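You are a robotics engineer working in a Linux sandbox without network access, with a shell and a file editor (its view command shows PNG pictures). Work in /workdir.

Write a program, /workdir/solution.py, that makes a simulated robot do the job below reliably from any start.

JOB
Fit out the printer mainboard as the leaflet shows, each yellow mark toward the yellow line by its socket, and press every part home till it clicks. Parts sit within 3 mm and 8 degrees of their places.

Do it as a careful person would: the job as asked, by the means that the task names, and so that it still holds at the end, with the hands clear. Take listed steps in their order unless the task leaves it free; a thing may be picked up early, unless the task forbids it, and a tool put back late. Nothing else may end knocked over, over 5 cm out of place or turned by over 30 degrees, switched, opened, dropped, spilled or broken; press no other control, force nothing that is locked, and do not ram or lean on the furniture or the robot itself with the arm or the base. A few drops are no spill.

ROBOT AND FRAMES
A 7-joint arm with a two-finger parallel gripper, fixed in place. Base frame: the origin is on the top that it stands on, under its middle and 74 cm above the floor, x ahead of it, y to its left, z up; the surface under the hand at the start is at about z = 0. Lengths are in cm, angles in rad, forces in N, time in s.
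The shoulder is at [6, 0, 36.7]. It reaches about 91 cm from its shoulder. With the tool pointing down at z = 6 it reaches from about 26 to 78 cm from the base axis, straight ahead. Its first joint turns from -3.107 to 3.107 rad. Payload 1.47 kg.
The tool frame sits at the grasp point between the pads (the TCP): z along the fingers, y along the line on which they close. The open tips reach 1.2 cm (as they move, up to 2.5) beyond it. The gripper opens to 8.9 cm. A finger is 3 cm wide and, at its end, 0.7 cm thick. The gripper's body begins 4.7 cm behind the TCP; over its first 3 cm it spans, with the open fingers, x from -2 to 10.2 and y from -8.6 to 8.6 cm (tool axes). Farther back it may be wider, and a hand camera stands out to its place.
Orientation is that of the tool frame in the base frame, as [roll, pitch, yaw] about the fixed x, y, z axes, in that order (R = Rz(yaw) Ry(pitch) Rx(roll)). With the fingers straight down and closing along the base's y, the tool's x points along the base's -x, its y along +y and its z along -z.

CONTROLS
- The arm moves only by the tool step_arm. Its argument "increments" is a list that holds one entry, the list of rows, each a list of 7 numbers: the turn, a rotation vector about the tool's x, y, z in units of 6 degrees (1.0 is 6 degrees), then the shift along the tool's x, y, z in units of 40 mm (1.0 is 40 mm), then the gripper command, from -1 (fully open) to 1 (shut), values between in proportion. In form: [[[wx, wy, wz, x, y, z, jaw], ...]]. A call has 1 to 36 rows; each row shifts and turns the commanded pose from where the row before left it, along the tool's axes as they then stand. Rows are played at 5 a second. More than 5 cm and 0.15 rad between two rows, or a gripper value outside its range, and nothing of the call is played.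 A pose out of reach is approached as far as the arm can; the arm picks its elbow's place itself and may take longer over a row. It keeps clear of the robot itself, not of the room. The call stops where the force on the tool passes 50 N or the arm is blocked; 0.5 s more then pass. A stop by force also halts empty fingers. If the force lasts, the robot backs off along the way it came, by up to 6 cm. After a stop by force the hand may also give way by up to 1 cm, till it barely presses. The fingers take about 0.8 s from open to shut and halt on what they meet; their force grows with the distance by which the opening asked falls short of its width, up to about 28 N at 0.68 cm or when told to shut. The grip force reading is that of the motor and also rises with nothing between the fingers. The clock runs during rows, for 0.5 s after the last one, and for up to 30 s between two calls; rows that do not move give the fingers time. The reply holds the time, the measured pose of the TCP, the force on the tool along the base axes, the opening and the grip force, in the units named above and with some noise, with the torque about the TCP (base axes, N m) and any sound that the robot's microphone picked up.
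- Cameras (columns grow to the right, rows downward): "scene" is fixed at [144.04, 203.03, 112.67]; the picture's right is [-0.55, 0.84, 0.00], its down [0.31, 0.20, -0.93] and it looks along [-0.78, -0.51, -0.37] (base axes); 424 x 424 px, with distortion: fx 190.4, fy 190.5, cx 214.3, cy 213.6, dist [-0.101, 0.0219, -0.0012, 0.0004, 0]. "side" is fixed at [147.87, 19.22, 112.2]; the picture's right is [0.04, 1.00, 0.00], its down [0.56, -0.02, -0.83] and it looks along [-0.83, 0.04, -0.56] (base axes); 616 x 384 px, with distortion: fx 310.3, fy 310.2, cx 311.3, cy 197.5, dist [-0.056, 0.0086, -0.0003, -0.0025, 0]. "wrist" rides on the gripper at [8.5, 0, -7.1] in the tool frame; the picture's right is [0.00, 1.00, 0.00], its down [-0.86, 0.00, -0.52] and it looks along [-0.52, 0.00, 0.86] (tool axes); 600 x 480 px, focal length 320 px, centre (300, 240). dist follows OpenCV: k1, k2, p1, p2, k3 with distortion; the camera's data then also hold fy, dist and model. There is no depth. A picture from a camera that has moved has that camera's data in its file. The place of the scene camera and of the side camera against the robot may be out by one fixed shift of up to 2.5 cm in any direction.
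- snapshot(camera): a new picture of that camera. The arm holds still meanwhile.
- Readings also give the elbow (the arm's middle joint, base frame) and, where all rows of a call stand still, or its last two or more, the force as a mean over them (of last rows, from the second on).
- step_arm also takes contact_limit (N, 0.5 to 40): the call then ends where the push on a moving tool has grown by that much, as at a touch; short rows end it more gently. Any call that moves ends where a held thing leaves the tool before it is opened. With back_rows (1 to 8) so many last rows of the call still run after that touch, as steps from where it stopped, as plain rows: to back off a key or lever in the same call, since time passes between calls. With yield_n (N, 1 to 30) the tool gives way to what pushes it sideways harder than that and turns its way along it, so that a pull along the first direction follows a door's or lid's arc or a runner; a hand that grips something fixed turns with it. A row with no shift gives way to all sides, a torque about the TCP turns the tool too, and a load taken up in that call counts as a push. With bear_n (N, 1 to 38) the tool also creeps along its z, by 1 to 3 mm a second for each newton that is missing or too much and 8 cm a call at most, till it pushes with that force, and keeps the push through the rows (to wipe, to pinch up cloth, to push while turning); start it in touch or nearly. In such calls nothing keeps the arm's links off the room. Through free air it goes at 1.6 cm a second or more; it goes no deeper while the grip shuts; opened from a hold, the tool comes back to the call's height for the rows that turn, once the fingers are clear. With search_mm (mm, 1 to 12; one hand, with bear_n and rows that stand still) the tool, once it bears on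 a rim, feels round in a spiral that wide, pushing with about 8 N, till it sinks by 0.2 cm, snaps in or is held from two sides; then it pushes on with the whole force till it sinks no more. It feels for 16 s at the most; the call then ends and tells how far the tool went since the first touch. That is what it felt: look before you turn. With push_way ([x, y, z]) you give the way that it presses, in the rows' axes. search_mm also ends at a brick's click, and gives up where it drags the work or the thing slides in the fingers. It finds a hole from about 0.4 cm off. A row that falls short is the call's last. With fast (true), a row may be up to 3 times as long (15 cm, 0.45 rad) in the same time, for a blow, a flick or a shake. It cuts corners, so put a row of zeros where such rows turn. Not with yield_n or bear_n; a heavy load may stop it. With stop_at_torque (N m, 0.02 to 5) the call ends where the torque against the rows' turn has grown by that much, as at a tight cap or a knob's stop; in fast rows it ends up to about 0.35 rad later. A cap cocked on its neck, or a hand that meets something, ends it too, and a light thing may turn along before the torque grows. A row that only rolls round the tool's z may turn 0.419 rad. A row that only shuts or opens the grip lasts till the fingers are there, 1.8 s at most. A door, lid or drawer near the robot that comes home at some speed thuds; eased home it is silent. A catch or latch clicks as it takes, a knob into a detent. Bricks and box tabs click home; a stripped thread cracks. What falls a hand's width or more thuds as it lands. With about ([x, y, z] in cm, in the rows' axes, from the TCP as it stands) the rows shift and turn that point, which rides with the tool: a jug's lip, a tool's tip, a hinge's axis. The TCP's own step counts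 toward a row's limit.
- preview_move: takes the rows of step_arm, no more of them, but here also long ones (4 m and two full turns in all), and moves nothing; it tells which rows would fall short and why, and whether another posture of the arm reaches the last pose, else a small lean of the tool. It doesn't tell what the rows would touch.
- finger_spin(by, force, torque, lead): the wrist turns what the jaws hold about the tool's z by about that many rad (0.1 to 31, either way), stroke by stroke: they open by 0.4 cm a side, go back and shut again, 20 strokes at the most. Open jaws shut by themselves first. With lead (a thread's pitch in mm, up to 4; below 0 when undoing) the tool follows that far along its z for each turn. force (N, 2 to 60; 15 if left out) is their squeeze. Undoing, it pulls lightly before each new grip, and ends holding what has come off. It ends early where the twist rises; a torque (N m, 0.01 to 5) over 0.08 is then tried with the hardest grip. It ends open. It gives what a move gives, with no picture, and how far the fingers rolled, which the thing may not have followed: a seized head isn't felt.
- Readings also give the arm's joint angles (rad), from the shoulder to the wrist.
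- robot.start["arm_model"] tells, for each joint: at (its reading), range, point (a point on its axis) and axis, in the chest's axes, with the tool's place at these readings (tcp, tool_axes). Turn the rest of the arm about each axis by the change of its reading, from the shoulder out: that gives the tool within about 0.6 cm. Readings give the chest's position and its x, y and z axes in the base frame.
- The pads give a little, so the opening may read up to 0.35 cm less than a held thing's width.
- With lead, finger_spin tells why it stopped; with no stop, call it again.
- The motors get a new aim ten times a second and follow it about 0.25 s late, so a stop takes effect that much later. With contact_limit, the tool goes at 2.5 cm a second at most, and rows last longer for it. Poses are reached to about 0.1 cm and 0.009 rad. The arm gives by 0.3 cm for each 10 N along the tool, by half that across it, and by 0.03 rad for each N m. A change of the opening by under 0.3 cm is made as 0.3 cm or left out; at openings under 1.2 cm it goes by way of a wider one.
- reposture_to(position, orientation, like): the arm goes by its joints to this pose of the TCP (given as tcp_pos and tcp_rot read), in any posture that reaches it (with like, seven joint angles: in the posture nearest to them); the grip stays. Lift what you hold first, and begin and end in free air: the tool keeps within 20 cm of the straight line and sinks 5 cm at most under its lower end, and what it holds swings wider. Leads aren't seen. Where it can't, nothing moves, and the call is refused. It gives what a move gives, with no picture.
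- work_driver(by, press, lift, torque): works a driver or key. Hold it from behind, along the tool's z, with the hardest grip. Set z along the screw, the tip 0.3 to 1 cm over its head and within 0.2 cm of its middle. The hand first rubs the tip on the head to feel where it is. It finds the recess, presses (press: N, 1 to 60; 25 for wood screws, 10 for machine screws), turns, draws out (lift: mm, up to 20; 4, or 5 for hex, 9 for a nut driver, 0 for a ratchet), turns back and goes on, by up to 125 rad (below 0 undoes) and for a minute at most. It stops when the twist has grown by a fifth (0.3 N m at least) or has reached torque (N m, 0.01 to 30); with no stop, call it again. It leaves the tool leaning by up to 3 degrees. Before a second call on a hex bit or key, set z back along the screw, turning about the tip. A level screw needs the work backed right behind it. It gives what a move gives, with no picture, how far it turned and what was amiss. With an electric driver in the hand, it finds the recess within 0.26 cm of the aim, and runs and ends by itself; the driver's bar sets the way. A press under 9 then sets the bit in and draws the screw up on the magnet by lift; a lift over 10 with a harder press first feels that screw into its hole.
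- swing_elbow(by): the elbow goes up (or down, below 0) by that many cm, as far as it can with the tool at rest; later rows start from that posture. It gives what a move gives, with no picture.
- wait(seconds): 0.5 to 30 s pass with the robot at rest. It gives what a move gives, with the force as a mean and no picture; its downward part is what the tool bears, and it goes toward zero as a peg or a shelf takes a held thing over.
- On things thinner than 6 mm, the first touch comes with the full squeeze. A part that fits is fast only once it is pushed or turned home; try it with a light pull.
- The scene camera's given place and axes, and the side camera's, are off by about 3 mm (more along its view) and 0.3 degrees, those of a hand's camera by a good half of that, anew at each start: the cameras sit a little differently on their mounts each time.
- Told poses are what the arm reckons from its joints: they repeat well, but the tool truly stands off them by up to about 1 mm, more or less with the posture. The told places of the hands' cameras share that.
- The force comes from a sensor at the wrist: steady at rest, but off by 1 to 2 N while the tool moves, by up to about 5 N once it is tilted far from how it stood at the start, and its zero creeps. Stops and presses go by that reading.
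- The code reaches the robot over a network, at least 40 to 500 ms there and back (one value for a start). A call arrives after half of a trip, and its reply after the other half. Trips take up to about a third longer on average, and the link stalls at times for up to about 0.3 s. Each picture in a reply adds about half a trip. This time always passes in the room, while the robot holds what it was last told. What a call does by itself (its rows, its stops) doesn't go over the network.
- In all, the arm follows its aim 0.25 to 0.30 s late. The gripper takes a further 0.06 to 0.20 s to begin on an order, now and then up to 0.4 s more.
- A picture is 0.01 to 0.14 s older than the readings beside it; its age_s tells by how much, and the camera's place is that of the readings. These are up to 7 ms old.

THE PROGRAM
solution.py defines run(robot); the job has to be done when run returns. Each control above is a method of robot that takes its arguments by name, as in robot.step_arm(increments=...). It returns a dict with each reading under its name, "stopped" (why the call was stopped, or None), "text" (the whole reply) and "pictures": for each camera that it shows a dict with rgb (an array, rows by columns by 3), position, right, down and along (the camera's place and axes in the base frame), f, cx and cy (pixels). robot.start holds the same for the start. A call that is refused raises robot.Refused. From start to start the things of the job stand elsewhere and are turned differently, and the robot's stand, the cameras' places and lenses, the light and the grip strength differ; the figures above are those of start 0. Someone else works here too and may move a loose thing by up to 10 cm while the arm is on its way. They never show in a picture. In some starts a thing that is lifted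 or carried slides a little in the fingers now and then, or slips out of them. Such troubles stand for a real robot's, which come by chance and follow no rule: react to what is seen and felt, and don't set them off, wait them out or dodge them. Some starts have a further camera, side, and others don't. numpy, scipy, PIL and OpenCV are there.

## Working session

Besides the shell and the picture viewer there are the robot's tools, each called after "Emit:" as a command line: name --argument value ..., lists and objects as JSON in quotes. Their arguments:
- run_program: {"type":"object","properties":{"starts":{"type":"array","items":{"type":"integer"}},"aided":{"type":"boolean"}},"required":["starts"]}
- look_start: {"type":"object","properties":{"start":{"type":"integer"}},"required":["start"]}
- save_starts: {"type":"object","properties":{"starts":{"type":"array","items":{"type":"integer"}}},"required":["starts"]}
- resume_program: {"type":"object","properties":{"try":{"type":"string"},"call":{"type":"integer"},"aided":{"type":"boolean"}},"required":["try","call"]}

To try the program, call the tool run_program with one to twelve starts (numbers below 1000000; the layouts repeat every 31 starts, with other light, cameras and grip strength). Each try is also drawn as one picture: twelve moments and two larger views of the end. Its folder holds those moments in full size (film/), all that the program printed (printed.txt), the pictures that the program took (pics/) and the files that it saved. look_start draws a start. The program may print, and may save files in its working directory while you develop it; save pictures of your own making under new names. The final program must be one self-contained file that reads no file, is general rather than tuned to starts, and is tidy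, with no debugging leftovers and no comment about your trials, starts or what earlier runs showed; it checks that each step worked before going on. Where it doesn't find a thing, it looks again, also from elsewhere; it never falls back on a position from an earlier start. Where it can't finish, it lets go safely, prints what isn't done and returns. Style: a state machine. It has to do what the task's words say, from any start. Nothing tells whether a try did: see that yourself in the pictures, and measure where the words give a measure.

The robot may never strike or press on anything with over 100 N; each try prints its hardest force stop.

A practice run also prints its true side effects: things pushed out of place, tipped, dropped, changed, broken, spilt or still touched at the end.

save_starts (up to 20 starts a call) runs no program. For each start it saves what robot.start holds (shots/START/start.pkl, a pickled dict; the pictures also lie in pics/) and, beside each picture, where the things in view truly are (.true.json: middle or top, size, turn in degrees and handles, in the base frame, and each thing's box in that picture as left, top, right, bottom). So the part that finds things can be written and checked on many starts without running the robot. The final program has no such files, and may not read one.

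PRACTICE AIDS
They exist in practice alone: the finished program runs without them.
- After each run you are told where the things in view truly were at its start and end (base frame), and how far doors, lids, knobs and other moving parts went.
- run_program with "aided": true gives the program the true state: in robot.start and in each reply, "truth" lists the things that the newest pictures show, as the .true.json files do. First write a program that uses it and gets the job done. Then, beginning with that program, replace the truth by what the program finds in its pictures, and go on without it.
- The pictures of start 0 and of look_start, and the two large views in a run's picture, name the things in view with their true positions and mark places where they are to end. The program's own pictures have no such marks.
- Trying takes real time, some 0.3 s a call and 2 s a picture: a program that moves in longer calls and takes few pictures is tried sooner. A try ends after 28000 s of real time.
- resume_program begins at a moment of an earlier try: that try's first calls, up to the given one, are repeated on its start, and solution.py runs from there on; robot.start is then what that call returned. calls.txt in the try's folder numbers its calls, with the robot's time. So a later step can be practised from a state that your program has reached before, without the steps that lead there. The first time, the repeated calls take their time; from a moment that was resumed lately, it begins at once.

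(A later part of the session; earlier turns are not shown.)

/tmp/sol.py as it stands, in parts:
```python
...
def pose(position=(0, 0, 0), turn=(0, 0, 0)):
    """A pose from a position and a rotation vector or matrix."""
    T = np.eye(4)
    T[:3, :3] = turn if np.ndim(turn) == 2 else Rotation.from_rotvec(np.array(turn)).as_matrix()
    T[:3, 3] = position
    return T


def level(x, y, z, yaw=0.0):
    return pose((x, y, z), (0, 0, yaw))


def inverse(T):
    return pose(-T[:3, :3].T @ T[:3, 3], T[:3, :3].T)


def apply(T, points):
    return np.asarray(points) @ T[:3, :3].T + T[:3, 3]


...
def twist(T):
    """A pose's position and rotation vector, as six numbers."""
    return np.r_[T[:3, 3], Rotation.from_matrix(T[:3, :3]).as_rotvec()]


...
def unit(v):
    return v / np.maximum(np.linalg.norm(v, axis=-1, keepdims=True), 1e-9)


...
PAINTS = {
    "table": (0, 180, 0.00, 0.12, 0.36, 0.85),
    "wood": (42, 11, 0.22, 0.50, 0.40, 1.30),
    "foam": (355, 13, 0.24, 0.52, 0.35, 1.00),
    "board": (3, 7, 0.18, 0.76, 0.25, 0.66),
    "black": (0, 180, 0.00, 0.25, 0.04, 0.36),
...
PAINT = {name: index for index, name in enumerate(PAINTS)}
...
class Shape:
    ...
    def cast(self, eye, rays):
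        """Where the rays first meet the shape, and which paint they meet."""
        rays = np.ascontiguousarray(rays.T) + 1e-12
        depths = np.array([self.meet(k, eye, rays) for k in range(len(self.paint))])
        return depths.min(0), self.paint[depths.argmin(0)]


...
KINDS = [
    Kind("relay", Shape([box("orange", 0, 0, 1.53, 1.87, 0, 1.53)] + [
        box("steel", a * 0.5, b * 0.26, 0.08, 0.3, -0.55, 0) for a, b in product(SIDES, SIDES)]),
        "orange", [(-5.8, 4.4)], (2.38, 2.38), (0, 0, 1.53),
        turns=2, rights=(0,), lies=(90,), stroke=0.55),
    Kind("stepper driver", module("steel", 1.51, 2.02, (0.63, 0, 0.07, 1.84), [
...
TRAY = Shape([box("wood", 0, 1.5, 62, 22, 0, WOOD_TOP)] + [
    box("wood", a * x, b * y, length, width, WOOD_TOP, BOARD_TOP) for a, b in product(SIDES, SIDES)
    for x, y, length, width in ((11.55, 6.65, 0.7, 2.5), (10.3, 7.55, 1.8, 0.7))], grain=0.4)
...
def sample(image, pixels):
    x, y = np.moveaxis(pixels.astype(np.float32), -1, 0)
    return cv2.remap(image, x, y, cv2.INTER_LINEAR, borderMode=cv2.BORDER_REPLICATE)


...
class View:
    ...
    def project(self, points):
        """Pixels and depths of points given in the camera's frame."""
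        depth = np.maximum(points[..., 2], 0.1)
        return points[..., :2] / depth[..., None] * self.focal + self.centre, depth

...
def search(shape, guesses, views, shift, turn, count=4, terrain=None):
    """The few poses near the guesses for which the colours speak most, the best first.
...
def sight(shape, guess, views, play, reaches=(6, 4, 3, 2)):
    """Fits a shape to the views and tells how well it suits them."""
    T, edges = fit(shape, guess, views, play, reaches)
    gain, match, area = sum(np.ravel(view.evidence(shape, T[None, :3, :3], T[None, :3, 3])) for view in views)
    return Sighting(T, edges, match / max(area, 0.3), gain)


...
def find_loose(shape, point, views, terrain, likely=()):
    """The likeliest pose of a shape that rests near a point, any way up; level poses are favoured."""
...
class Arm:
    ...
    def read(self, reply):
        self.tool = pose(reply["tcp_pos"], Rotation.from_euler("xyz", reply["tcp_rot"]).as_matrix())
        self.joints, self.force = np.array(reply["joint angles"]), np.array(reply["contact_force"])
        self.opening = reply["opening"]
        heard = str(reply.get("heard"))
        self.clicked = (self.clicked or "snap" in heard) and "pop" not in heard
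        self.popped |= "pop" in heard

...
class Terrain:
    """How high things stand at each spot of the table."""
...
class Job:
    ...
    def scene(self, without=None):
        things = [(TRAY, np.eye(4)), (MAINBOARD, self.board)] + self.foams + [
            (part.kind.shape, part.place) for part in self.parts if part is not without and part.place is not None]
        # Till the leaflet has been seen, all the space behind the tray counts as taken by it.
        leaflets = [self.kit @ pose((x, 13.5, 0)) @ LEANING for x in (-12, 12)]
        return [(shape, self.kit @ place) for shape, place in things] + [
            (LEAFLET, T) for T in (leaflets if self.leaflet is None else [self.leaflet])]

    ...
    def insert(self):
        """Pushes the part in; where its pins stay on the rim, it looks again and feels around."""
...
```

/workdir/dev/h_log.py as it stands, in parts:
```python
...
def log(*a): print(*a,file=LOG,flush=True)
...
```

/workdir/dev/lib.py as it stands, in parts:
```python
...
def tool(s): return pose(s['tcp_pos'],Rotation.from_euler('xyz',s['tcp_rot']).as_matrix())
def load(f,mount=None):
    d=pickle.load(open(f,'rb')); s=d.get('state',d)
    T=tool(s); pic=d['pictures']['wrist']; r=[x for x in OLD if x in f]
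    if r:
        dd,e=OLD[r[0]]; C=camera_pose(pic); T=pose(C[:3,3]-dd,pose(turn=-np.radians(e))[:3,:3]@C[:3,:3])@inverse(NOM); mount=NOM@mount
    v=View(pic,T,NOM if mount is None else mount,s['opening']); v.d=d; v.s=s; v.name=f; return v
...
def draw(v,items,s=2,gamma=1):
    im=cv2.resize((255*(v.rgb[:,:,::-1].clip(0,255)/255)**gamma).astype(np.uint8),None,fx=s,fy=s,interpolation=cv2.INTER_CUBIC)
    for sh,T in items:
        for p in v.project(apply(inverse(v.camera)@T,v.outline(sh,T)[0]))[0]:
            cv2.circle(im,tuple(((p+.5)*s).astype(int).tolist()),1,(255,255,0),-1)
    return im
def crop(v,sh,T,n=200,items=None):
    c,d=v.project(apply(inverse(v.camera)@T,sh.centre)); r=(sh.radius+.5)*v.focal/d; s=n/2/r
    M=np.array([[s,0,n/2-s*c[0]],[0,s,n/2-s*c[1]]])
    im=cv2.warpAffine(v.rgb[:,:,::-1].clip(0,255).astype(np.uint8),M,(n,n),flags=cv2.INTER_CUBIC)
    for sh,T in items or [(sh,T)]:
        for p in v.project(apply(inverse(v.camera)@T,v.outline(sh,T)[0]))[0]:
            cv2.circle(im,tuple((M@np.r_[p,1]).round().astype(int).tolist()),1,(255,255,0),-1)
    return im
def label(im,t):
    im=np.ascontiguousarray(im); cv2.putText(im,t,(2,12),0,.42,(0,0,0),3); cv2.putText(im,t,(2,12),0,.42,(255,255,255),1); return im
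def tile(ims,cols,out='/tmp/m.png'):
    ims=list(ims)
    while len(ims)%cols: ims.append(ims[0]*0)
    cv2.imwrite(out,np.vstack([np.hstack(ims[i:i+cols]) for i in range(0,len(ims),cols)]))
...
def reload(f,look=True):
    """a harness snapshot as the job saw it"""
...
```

View /tmp/m.png

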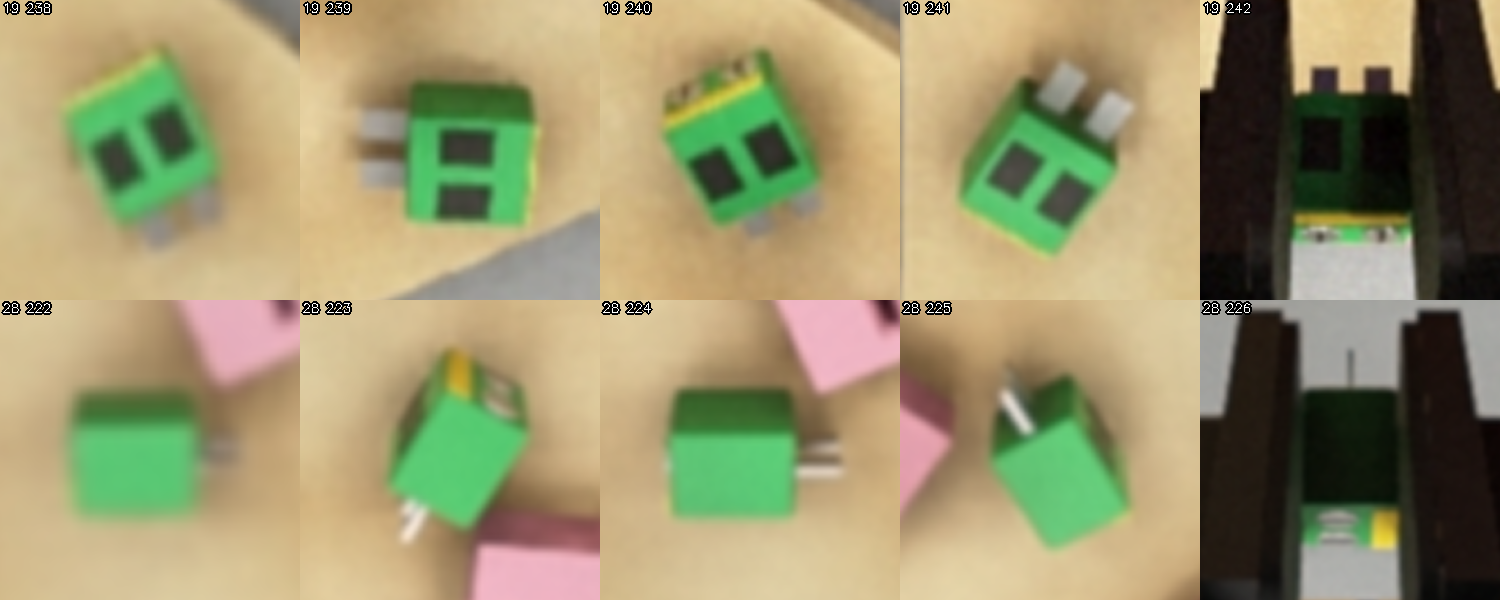

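```bash
cd /workdir && cat > /tmp/v.py <<'E'
import sys; sys.path.insert(0,'/workdir/dev')
from lib import *
ims=[]
for s,ns in ((19,(239,240,241,242)),(28,(223,224,225,226))):
    d=pickle.load(open(glob.glob(f'runs/020_start{s}/s{ns[-1]}_*')[0],'rb'))
    vs=[reload(glob.glob(f'runs/020_start{s}/s{n}_*')[0]) for n in ns[:3]]
    sh=KINDS[8].shape; T=d['kit']@d['places'][14]
    for G in (T,T@level(0,0,0,np.pi)):
        r=sight(sh,G,vs,(0.3,0.3,0.3,0.2,0.2,0.2)); print(s,r.edges,r.colours,r.gain,r.merit,twist(inverse(G)@r.place))
        for v in vs: ims.append(crop(v,sh,r.place,250))
    import sol
    o=sol.sight
    def sg(*a,**k):
        r=o(*a,**k); print('   ',np.round([r.edges,r.colours,r.gain,r.merit],2),(inverse(T)@r.place)[:3,0].round(1),(inverse(T)@r.place)[:3,2].round(1)); return r
    sol.sight=sg
    find_loose(sh,apply(T,sh.centre),vs,Terrain(vs[0].scene[:-1])); sol.sight=o
tile(ims,6)
E
OMP_NUM_THREADS=1 python3 /tmp/v.py
```

```text
19 0.867816091954023 0.6866978 6.021913 5.225913050530971 [ 0.032 -0.005 -0.032 -0.005 -0.076  0.004]
19 0.8725490196078431 0.64701974 5.5073614 4.805442800708845 [-0.12   0.005  0.049  0.003  0.056  0.013]
    [0.88 0.69 6.12 5.37] [1. 0. 0.] [-0.  0.  1.]
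    [0.66 0.67 5.55 3.68] [ 0.9  0.4 -0. ] [ 0.1 -0.   1. ]
    [0.9  0.65 5.59 5.05] [-1.  -0.  -0.1] [-0.1  0.   1. ]
    [0.84 0.68 5.79 4.88] [ 1.  -0.   0.1] [-0.1  0.   1. ]
    [0.87 0.7  6.21 5.38] [1. 0. 0.] [-0.  0.  1.]
    [0.53 0.63 5.37 2.82] [ 0.2  1.  -0. ] [-0.1 -0.  -1. ]
    [0.4  0.46 3.92 1.56] [-0.1 -1.  -0. ] [ 1.  -0.1 -0.1]
    [0.48 0.62 5.4  2.57] [ 0.2  1.  -0. ] [-1.   0.2  0.1]
    [0.49 0.6  3.97 1.95] [ 1.   0.  -0.2] [ 0. -1.  0.]
    [0.37 0.62 4.43 1.64] [-0.  0. -1.] [-0.1  1.   0. ]
    [0.88 0.69 6.17 5.45] [ 1. -0.  0.] [-0.  0.  1.]
    [0.84 0.65 5.57 4.69] [-1. -0. -0.] [-0. -0.  1.]
    [0.89 0.7  6.2  5.54] [1. 0. 0.] [-0. -0.  1.]
    [0.9  0.69 6.18 5.55] [ 1. -0.  0.] [-0.  0.  1.]
    [0.34 0.61 4.69 1.57] [ 0.  1. -0.] [-0. -0. -1.]
    [0.39 0.44 3.35 1.31] [-0. -1.  0.] [ 1. -0. -0.]
    [0.41 0.62 5.02 2.07] [-0.  1. -0.] [-1. -0.  0.]
    [0.43 0.57 4.02 1.71] [ 1.  0. -0.] [ 0. -1.  0.]
    [0.34 0.55 3.8  1.28] [ 0.  0. -1.] [0. 1. 0.]
28 0.6712328767123288 0.6534083 5.584696 3.748631438163862 [-0.     0.007 -0.003  0.012  0.001  0.001]
28 0.755 0.6485078 5.5496607 4.189993815422058 [-0.008 -0.023 -0.078 -0.049 -0.005  0.015]
    [0.67 0.66 5.65 3.8 ] [ 1. -0. -0.] [ 0. -0.  1.]
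    [0.68 0.68 5.36 3.67] [ 1. -0. -0.] [ 0. -0.  1.]
    [0.65 0.64 5.41 3.54] [1. 0. 0.] [-0.  -0.1  1. ]
    [0.71 0.65 5.53 3.94] [-1. -0.  0.] [ 0. -0.  1.]
    [0.67 0.69 5.4  3.62] [ 1. -0. -0.] [ 0. -0.  1.]
    [0.51 0.61 5.07 2.6 ] [-1. -0. -0.] [ 0. -0. -1.]
    [0.42 0.6  4.06 1.69] [ 0.1  1.  -0.1] [ 1.  -0.1 -0. ]
    [0.31 0.59 3.54 1.08] [ 0.1  1.  -0.1] [-1.   0.1  0. ]
    [0.54 0.74 5.38 2.89] [-1.  0. -0.] [-0.  -1.   0.1]
    [0.48 0.44 3.21 1.54] [ 1. -0.  0.] [ 0.   1.  -0.1]
    [0.68 0.69 5.41 3.67] [ 1. -0. -0.] [0. 0. 1.]
    [0.67 0.69 5.41 3.62] [ 1. -0. -0.] [0. 0. 1.]
    [0.67 0.65 5.63 3.77] [ 1. -0. -0.] [ 0. -0.  1.]
    [0.7  0.7  5.51 3.85] [-1. -0.  0.] [0. 0. 1.]
    [0.67 0.66 5.64 3.77] [ 1. -0. -0.] [0. 0. 1.]
    [0.52 0.66 5.02 2.6 ] [-1. -0. -0.] [ 0. -0. -1.]
    [0.41 0.55 2.46 1.02] [ 0.  1. -0.] [ 1. -0. -0.]
    [0.33 0.58 3.19 1.06] [-0.  1. -0.] [-1. -0.  0.]
    [0.52 0.57 4.71 2.44] [-1.  0. -0.] [-0. -1.  0.]
    [0.54 0.44 3.19 1.72] [ 1. -0. -0.] [ 0.  1. -0.]
```

View /tmp/m.png

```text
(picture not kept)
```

```bash
cd /workdir && cp -r src /tmp/src_020 && cat > dev/waytest.py <<'E'
import sys,re; sys.path.insert(0,'/workdir/dev')
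from lib import *
# gather: for each locate that ended in a find, the views and the found pose; for each align, the held view
def cases(run):
    L=open(run+'/log.txt').read().split('\n'); snaps=[]; out=[]
    files={int(os.path.basename(f)[1:4]):f for f in glob.glob(run+'/s*.pkl')}
    for l in L:
        m=re.search(r'snap (\d+)',l)
        if m: snaps.append(int(m[1]))
        if l.startswith('> '): st=l.split()[1]; part=re.search(r'\((\d+),',l); part=part and int(part[1])
        m=re.search(r'loose n(\d) .* (\[.*?\]) z (\[.*?\]) x (\[.*?\])',l)
        if m and int(m[1])>1:
            c,z,x=[np.array(m[i][1:-1].split(),float) for i in (2,3,4)]
            last=(part,[files[n] for n in snaps[-int(m[1]):]],c,z,x)
        if l.startswith('  found'): out.append(('loc',)+last)
    for n,f in sorted(files.items()):
        if 'align' in f: out.append(('held',None,[f],None,None,None))
    return out
if __name__=='__main__':
    res=[]
    for run in sys.argv[2:]:
        for what,part,fs,c,z,x in cases(run):
            if what=='held': part=pickle.load(open(fs[0],'rb'))['part']
            if part is None or part<12: continue
            vs=[reload(f) for f in fs]; sh=vs[0].kind.shape
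            if what=='held':
                T=vs[0].tool@vs[0].d['held']
            else:
                R=Rotation.from_matrix(np.column_stack([x,np.cross(z,x),z])).as_matrix()
                T=vs[-1].kit@pose(c,R)@pose(-sh.centre)
                T=sight(sh,T,vs,(0.2,0.2,0.2,0.02,0.02,0.02)).place
            for v in vs:
                cc,dd=v.project(apply(inverse(v.camera)@T,sh.centre))
                del v.d,v.known,v.code,v.scene,v.likeness,v.kind,v.hand,v.overexposed
                x0,y0=np.clip(cc.astype(int)-60,0,None); v.rgb=v.rgb[y0:y0+120,x0:x0+120].copy(); v.depth=v.depth[y0:y0+120,x0:x0+120].astype(np.float32); v.centre=v.centre-(x0,y0); v.size=np.array(v.rgb.shape[1::-1])
            res.append((what,fs[0][5:-4],vs,T))
    pickle.dump(res,open(sys.argv[1],'wb')); print(len(res))
E
export OMP_NUM_THREADS=1; (timeout 550 python3 dev/waytest.py /tmp/w1.pkl runs/020_* runs/017_start2* &  timeout 550 python3 dev/waytest.py /tmp/w2.pkl runs/019_* ; wait)
```

```text
121
138
```

```bash
cd /workdir && cat > /tmp/v.py <<'E'
import sys; sys.path.insert(0,'/workdir/dev')
from lib import *
R=pickle.load(open('/tmp/w1.pkl','rb'))+pickle.load(open('/tmp/w2.pkl','rb'))
TINTS=np.zeros((len(PAINTS),3))
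for n,c in dict(green=(80,200,110),yellow=(235,205,60),black=(55,60,50),steel=(170,170,160)).items(): TINTS[PAINT[n]]=c
def misfit(self,shape,T):
    points,normals,paints,areas=shape.surface
    eye=(inverse(T)@self.camera)[:3,3]
    pixels,depth=self.project(apply(inverse(self.camera)@T,points))
    shown=areas*(normals@unit(eye)).clip(0)*(shape.cast(eye,points-eye)[0]>0.9999)*(depth<sample(self.depth,pixels[None])[0]+0.25)
    seen,due=sample(self.rgb,pixels[None])[0],TINTS[paints]
    m=0
    for axis in range(3):
        w=shown*(np.abs(normals[:,axis])>0.9)
        light=w@(seen*due).sum(1)/(w@(due*due).sum(1)+1e-6)
        m+=w@np.linalg.norm(seen-light*due,axis=1)/(light+.3)
    return m
sh=KINDS[8].shape; out=[]
for what,name,vs,T in R:
    a,b=[sum(misfit(v,sh,G) for v in vs) for G in (T,T@level(0,0,0,np.pi))]
    out.append((b-a,what,name,vs,T,a))
out.sort(key=lambda o:o[0])
for w in('loc','held'):
    print(w,np.round([o[0] for o in out if o[1]==w]).astype(int))
ims=[]
for d,what,name,vs,T,a in [o for o in out if o[1]=='loc'][:14]:
    for v in (vs*2)[:3]: ims.append(label(crop(v,sh,T,200),'%s %.0f'%(name.replace('_start','/')[:12],d)))
for d,what,name,vs,T,a in [o for o in out if o[1]=='held'][:6]:
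    ims.append(label(crop(vs[0],sh,T,200),'%s %.0f'%(name.replace('_start','/')[:12],d)))
tile(ims,6)
E
OMP_NUM_THREADS=1 python3 /tmp/v.py
```

```text
loc [-147 -133 -122 -121 -119 -116 -113 -111 -109 -103 -103 -102  -96  -94  -89  -79  -78  -78  -77  -76  -70  -69  -69  -65  -64  -57  -32  -24    8   15   15   19   20   21   22   22   24   25   27
   28   29   32   33   34   36   40   42   45   46   47   51   52   56   58   59   59   59   59   61   81   84   84   85   88   90   91   95   95   96   97  106  128  140  166  170  183  186  187
  199  200  201  206  207  208  211  212  212  212  214  214  216  216  218  219  220  222  224  224  225  226  229  230  230  232  235  235  238  240  240  241  242  244  247  247  248  248  249
  250  250  252  252  253  253  255  255  256  256  257  257  258  259  259  261  261  266  268  270  271  273  273  274  275  278  282  284  296]
held [-99 -73 -65 -51 -49 -48 -47 -47 -44 -44 -38 -38 -28 -28 -27 -21 -17 -10  -9  -5   0   0   0   4   5   6   9  12  14  19  20  29  29  31  31  32  32  36  38  41  42  43  44  44  44  47  48  48  48
  48  48  48  49  49  51  52  52  52  52  52  52  52  52  52  53  53  53  54  54  54  54  54  54  54  55  55  55  55  55  55  55  56  56  57  57  58  58  59  59  59  59  59  60  60  61  61  61  67
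  67  69  70  70  71  77  79  79  85  90  91  92  99 101 102]Traceback (most recent call last):
  File "/tmp/v.py", line 27, in <module>
    for v in (vs*2)[:3]: ims.append(label(crop(v,sh,T,200),'%s %.0f'%(name.replace('_start','/')[:12],d)))
                                          ~~~~^^^^^^^^^^^^
  File "/workdir/dev/lib.py", line 30, in crop
    for p in v.project(apply(inverse(v.camera)@T,v.outline(sh,T)[0]))[0]:
                                                 ~~~~~~~~~^^^^^^
  File "/tmp/sol.py", line 502, in outline
    for other, place in self.scene + [(shape, T)]:
                        ^^^^^^^^^^
AttributeError: 'View' object has no attribute 'scene'
```

View /tmp/m.png

```text
The path /tmp/m.png does not exist. Please provide a valid path.
```

```bash
cd /workdir && python3 - <<'E'
s=open('/tmp/v.py').read()
s=s.replace("    a,b=[sum","    for v in vs: v.scene=[]\n    a,b=[sum").replace("[:14]:","[:32]:").replace("(vs*2)[:3]: ims.append(label(crop(v,sh,T,200)","(vs*2)[:3]: ims.append(label(crop(v,sh,T,125)").replace("[:6]:","[:24]:").replace("T,200)","T,125)").replace("tile(ims,6)","tile(ims,12)").replace("    print(w,","    (w,").replace("name.replace('_start','/')[:12]","name.replace('_start','/')[1:11]")
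open('/tmp/v.py','w').write(s)
E
OMP_NUM_THREADS=1 python3 /tmp/v.py
```

```text
(no output)
```

View /tmp/m.png

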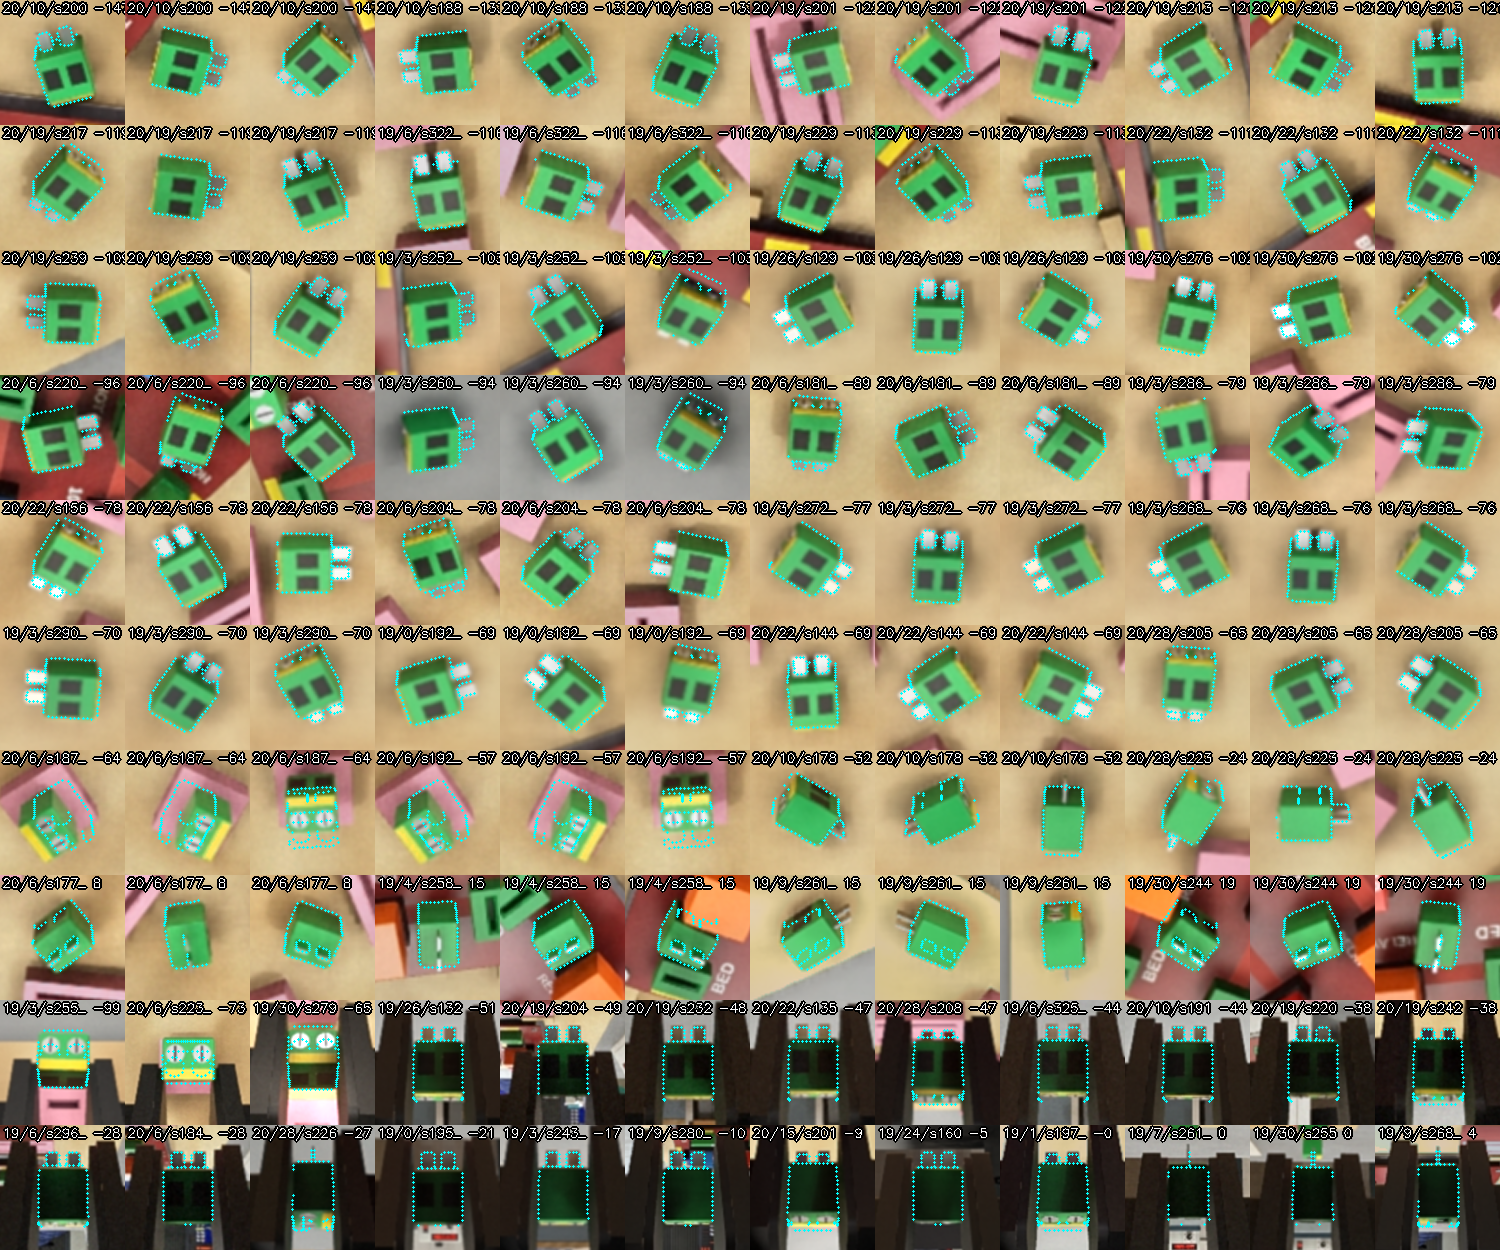

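```bash
cd /workdir && awk '/snap 186/,/snap 196/' runs/020_start6/log.txt | grep -v "#.*\(step\|repo\|wait\)\|kit d" | cut -c1-170
```

```text
   #1450 snap 186
  loose n1 e0.96 c0.65 g1.5 [-27.76 8.64 2.76] z [0.00 -0.00 1.00] x [1.00 -0.03 -0.00]
   #1454 snap 187
   #1458 snap 188
   #1462 snap 189
  loose n3 e0.97 c0.63 g5.2 [-27.26 8.49 3.02] z [0.00 0.00 1.00] x [1.00 0.01 -0.00]
  found tilt 0 true 0 err 0.0 green terminal plug
> judge (12, 'terminal plug') cpu399
> approach (12, 'terminal plug') cpu399
  plan socket [-8.77 4.35 3.41] close [-1  0  0] tip [-0.01 0.00 0.23] lean 0 0 w 1.19 [1.00 1.00] fall 0.00 cost 0.49
   #1466 snap 190
  sight e0.11 c0.29 g-0.0 d [-0.01 0.03 0.00 0.00 -0.00 -0.00] at [-27.27 8.52 2.45 -0.00 0.00 0.01]
> locate (12, 'terminal plug') cpu399
   #1469 snap 191
  loose n1 e0.98 c0.67 g1.6 [-27.75 8.56 2.91] z [0.00 0.00 1.00] x [1.00 0.01 -0.00]
   #1472 snap 192
   #1475 snap 193
   #1478 snap 194
  loose n3 e0.97 c0.60 g5.0 [-27.25 8.49 3.01] z [0.00 0.00 1.00] x [1.00 0.01 -0.00]
  found tilt 0 true 0 err 0.0 green terminal plug
> judge (12, 'terminal plug') cpu404
> approach (12, 'terminal plug') cpu404
  plan socket [-8.81 4.33 3.40] close [-1  0  0] tip [-0.01 0.00 0.23] lean 0 0 w 1.19 [1.00 1.00] fall 0.00 cost 0.50
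   #1482 snap 195
  sight e0.03 c0.27 g-0.2 d [0.02 0.01 0.00 -0.00 0.00 -0.00] at [-27.22 8.51 2.44 -0.00 0.00 0.01]
> locate (12, 'terminal plug') cpu404
   #1485 snap 196
```

```bash
cd /workdir && awk '/snap 176/,/snap 204/' runs/020_start6/log.txt | grep "snap \|kit d" | paste - - | cut -c1-100; cat > dev/kitd.py <<'E'
import sys,re,numpy as np
for r in sys.argv[1:]:
    a=np.array([[float(x) for x in (m[0]+' '+m[1]).split()] for m in re.findall(r'kit d \[(.*?)\] b \[(.*?)\]',open(r+'/log.txt').read())])
    d=np.hypot(a[:,0],a[:,1]); b=np.hypot(a[:,3],a[:,4]); print(r[5:],len(a),'kit>0.3:',(d>.3).sum(),'max %.2f'%d.max(),'yaw max %.2f'%abs(a[:,2]).max(),'board>0.3:',(b>.3).sum(),'max %.2f'%b.max())
E
python3 dev/kitd.py runs/020_* runs/017_*
```

```text
   #1328 snap 176	   kit d [0.01 0.04 -0.11] b [-0.00 -0.01 -0.01 -0.13]
   #1332 snap 177	   kit d [-0.03 -0.03 0.03] b [0.10 -0.05 0.01 -0.02]
   #1337 snap 178	   kit d [0.05 -0.03 -0.01] b [-0.10 -0.00 -0.01 -0.12]
   #1342 snap 179	   kit d [-0.00 0.03 0.02] b [0.02 -0.00 0.00 0.06]
   #1364 snap 180	   kit d [0.05 0.05 -0.03] b [0.05 0.07 0.01 -0.05]
   #1368 snap 181	   kit d [-0.02 0.05 0.07] b [-0.04 -0.04 -0.00 0.15]
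   #1373 snap 182	   kit d [-0.01 -0.06 0.06] b [-0.01 -0.01 0.01 -0.03]
   #1378 snap 183	   kit d [0.00 -0.00 -0.14] b [0.01 -0.01 -0.00 -0.04]
   #1394 snap 184	   kit d [-0.18 -0.02 0.26] b [-0.00 0.00 -0.00 0.00]
   #1402 snap 185	   kit d [-0.27 -0.02 -0.03] b [0.02 -0.01 -0.01 -0.01]
   #1450 snap 186	   kit d [0.44 -0.00 -0.16] b [0.04 0.02 -0.00 -0.06]
   #1454 snap 187	   kit d [-0.03 -0.01 -0.07] b [0.00 0.00 -0.00 0.00]
   #1458 snap 188	   kit d [0.00 -0.06 0.05] b [-0.00 0.00 0.00 0.00]
   #1462 snap 189	   kit d [-0.46 0.06 -0.00] b [0.07 -0.08 0.01 -0.02]
   #1466 snap 190	   kit d [0.45 -0.02 -0.05] b [-0.00 -0.00 -0.00 0.00]
   #1469 snap 191	   kit d [0.02 0.06 0.09] b [-0.00 -0.00 0.00 0.00]
   #1472 snap 192	   kit d [0.02 -0.02 -0.01] b [-0.00 0.00 -0.00 0.00]
   #1475 snap 193	   kit d [-0.00 -0.05 -0.02] b [0.00 -0.00 0.00 0.00]
   #1478 snap 194	   kit d [-0.47 0.08 0.07] b [-0.03 0.01 -0.01 0.07]
   #1482 snap 195	   kit d [0.41 -0.04 -0.03] b [-0.00 0.00 -0.00 0.00]
   #1485 snap 196	   kit d [0.03 0.01 -0.05] b [-0.09 0.07 0.00 -0.04]
   #1489 snap 197	   kit d [0.00 -0.00 0.02] b [-0.00 -0.00 0.00 0.00]
   #1493 snap 198	   kit d [0.03 -0.03 0.02] b [-0.00 0.00 0.00 0.00]
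   #1497 snap 199	   kit d [-0.00 0.01 -0.05] b [0.08 -0.08 0.01 0.00]
   #1501 snap 200	   kit d [-0.02 0.01 0.06] b [-0.00 -0.00 0.00 0.00]
   #1510 snap 201	   kit d [0.00 0.00 0.00] b [-0.09 0.07 0.01 0.02]
   #1527 snap 202	   kit d [-0.01 0.00 -0.01] b [-0.00 -0.00 -0.00 0.00]
   #1540 snap 203	   kit d [0.05 0.04 -0.07] b [0.01 0.04 -0.01 -0.03]
   #1544 snap 204	
020_start10 210 kit>0.3: 0 max 0.23 yaw max 0.30 board>0.3: 0 max 0.17
020_start15 198 kit>0.3: 1 max 0.34 yaw max 0.38 board>0.3: 1 max 0.41
020_start19 239 kit>0.3: 0 max 0.26 yaw max 0.28 board>0.3: 0 max 0.17
020_start22 166 kit>0.3: 0 max 0.21 yaw max 0.43 board>0.3: 0 max 0.23
020_start28 221 kit>0.3: 0 max 0.23 yaw max 0.25 board>0.3: 0 max 0.28
020_start4 183 kit>0.3: 0 max 0.23 yaw max 0.41 board>0.3: 0 max 0.19
020_start6 224 kit>0.3: 5 max 0.48 yaw max 0.26 board>0.3: 0 max 0.22
020_start8 236 kit>0.3: 0 max 0.23 yaw max 0.27 board>0.3: 0 max 0.23
017_start11 44 kit>0.3: 0 max 0.15 yaw max 0.21 board>0.3: 0 max 0.18
017_start12 42 kit>0.3: 0 max 0.16 yaw max 0.20 board>0.3: 0 max 0.24
017_start13 26 kit>0.3: 0 max 0.18 yaw max 0.18 board>0.3: 0 max 0.18
017_start14 41 kit>0.3: 0 max 0.16 yaw max 0.20 board>0.3: 0 max 0.27
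017_start16 51 kit>0.3: 0 max 0.16 yaw max 0.15 board>0.3: 0 max 0.20
017_start17 41 kit>0.3: 0 max 0.28 yaw max 0.19 board>0.3: 1 max 0.31
017_start18 42 kit>0.3: 0 max 0.16 yaw max 0.29 board>0.3: 0 max 0.16
017_start20 45 kit>0.3: 0 max 0.23 yaw max 0.26 board>0.3: 0 max 0.15
017_start21 42 kit>0.3: 0 max 0.15 yaw max 0.28 board>0.3: 0 max 0.26
017_start22 42 kit>0.3: 0 max 0.13 yaw max 0.27 board>0.3: 0 max 0.13
017_start23 54 kit>0.3: 0 max 0.16 yaw max 0.21 board>0.3: 0 max 0.17
017_start8 53 kit>0.3: 0 max 0.28 yaw max 0.27 board>0.3: 1 max 0.34
```

```bash
cd /workdir && cat > /tmp/v2.py <<'E'
import sys; sys.path.insert(0,'/workdir/dev')
from lib import *
ims=[]
for n in (187,188,189,190):
    v=reload(glob.glob(f'runs/020_start6/s{n}_*')[0]); d=pickle.load(open(glob.glob(f'runs/020_start6/s{n+1}_*')[0],'rb'))
    v.scene=v.scene[1:]
    ims.append(draw(v,[(TRAY,d['kit'])],s=1.2))
tile(ims,2)
E
OMP_NUM_THREADS=1 python3 /tmp/v2.py
```

```text
(no output)
```

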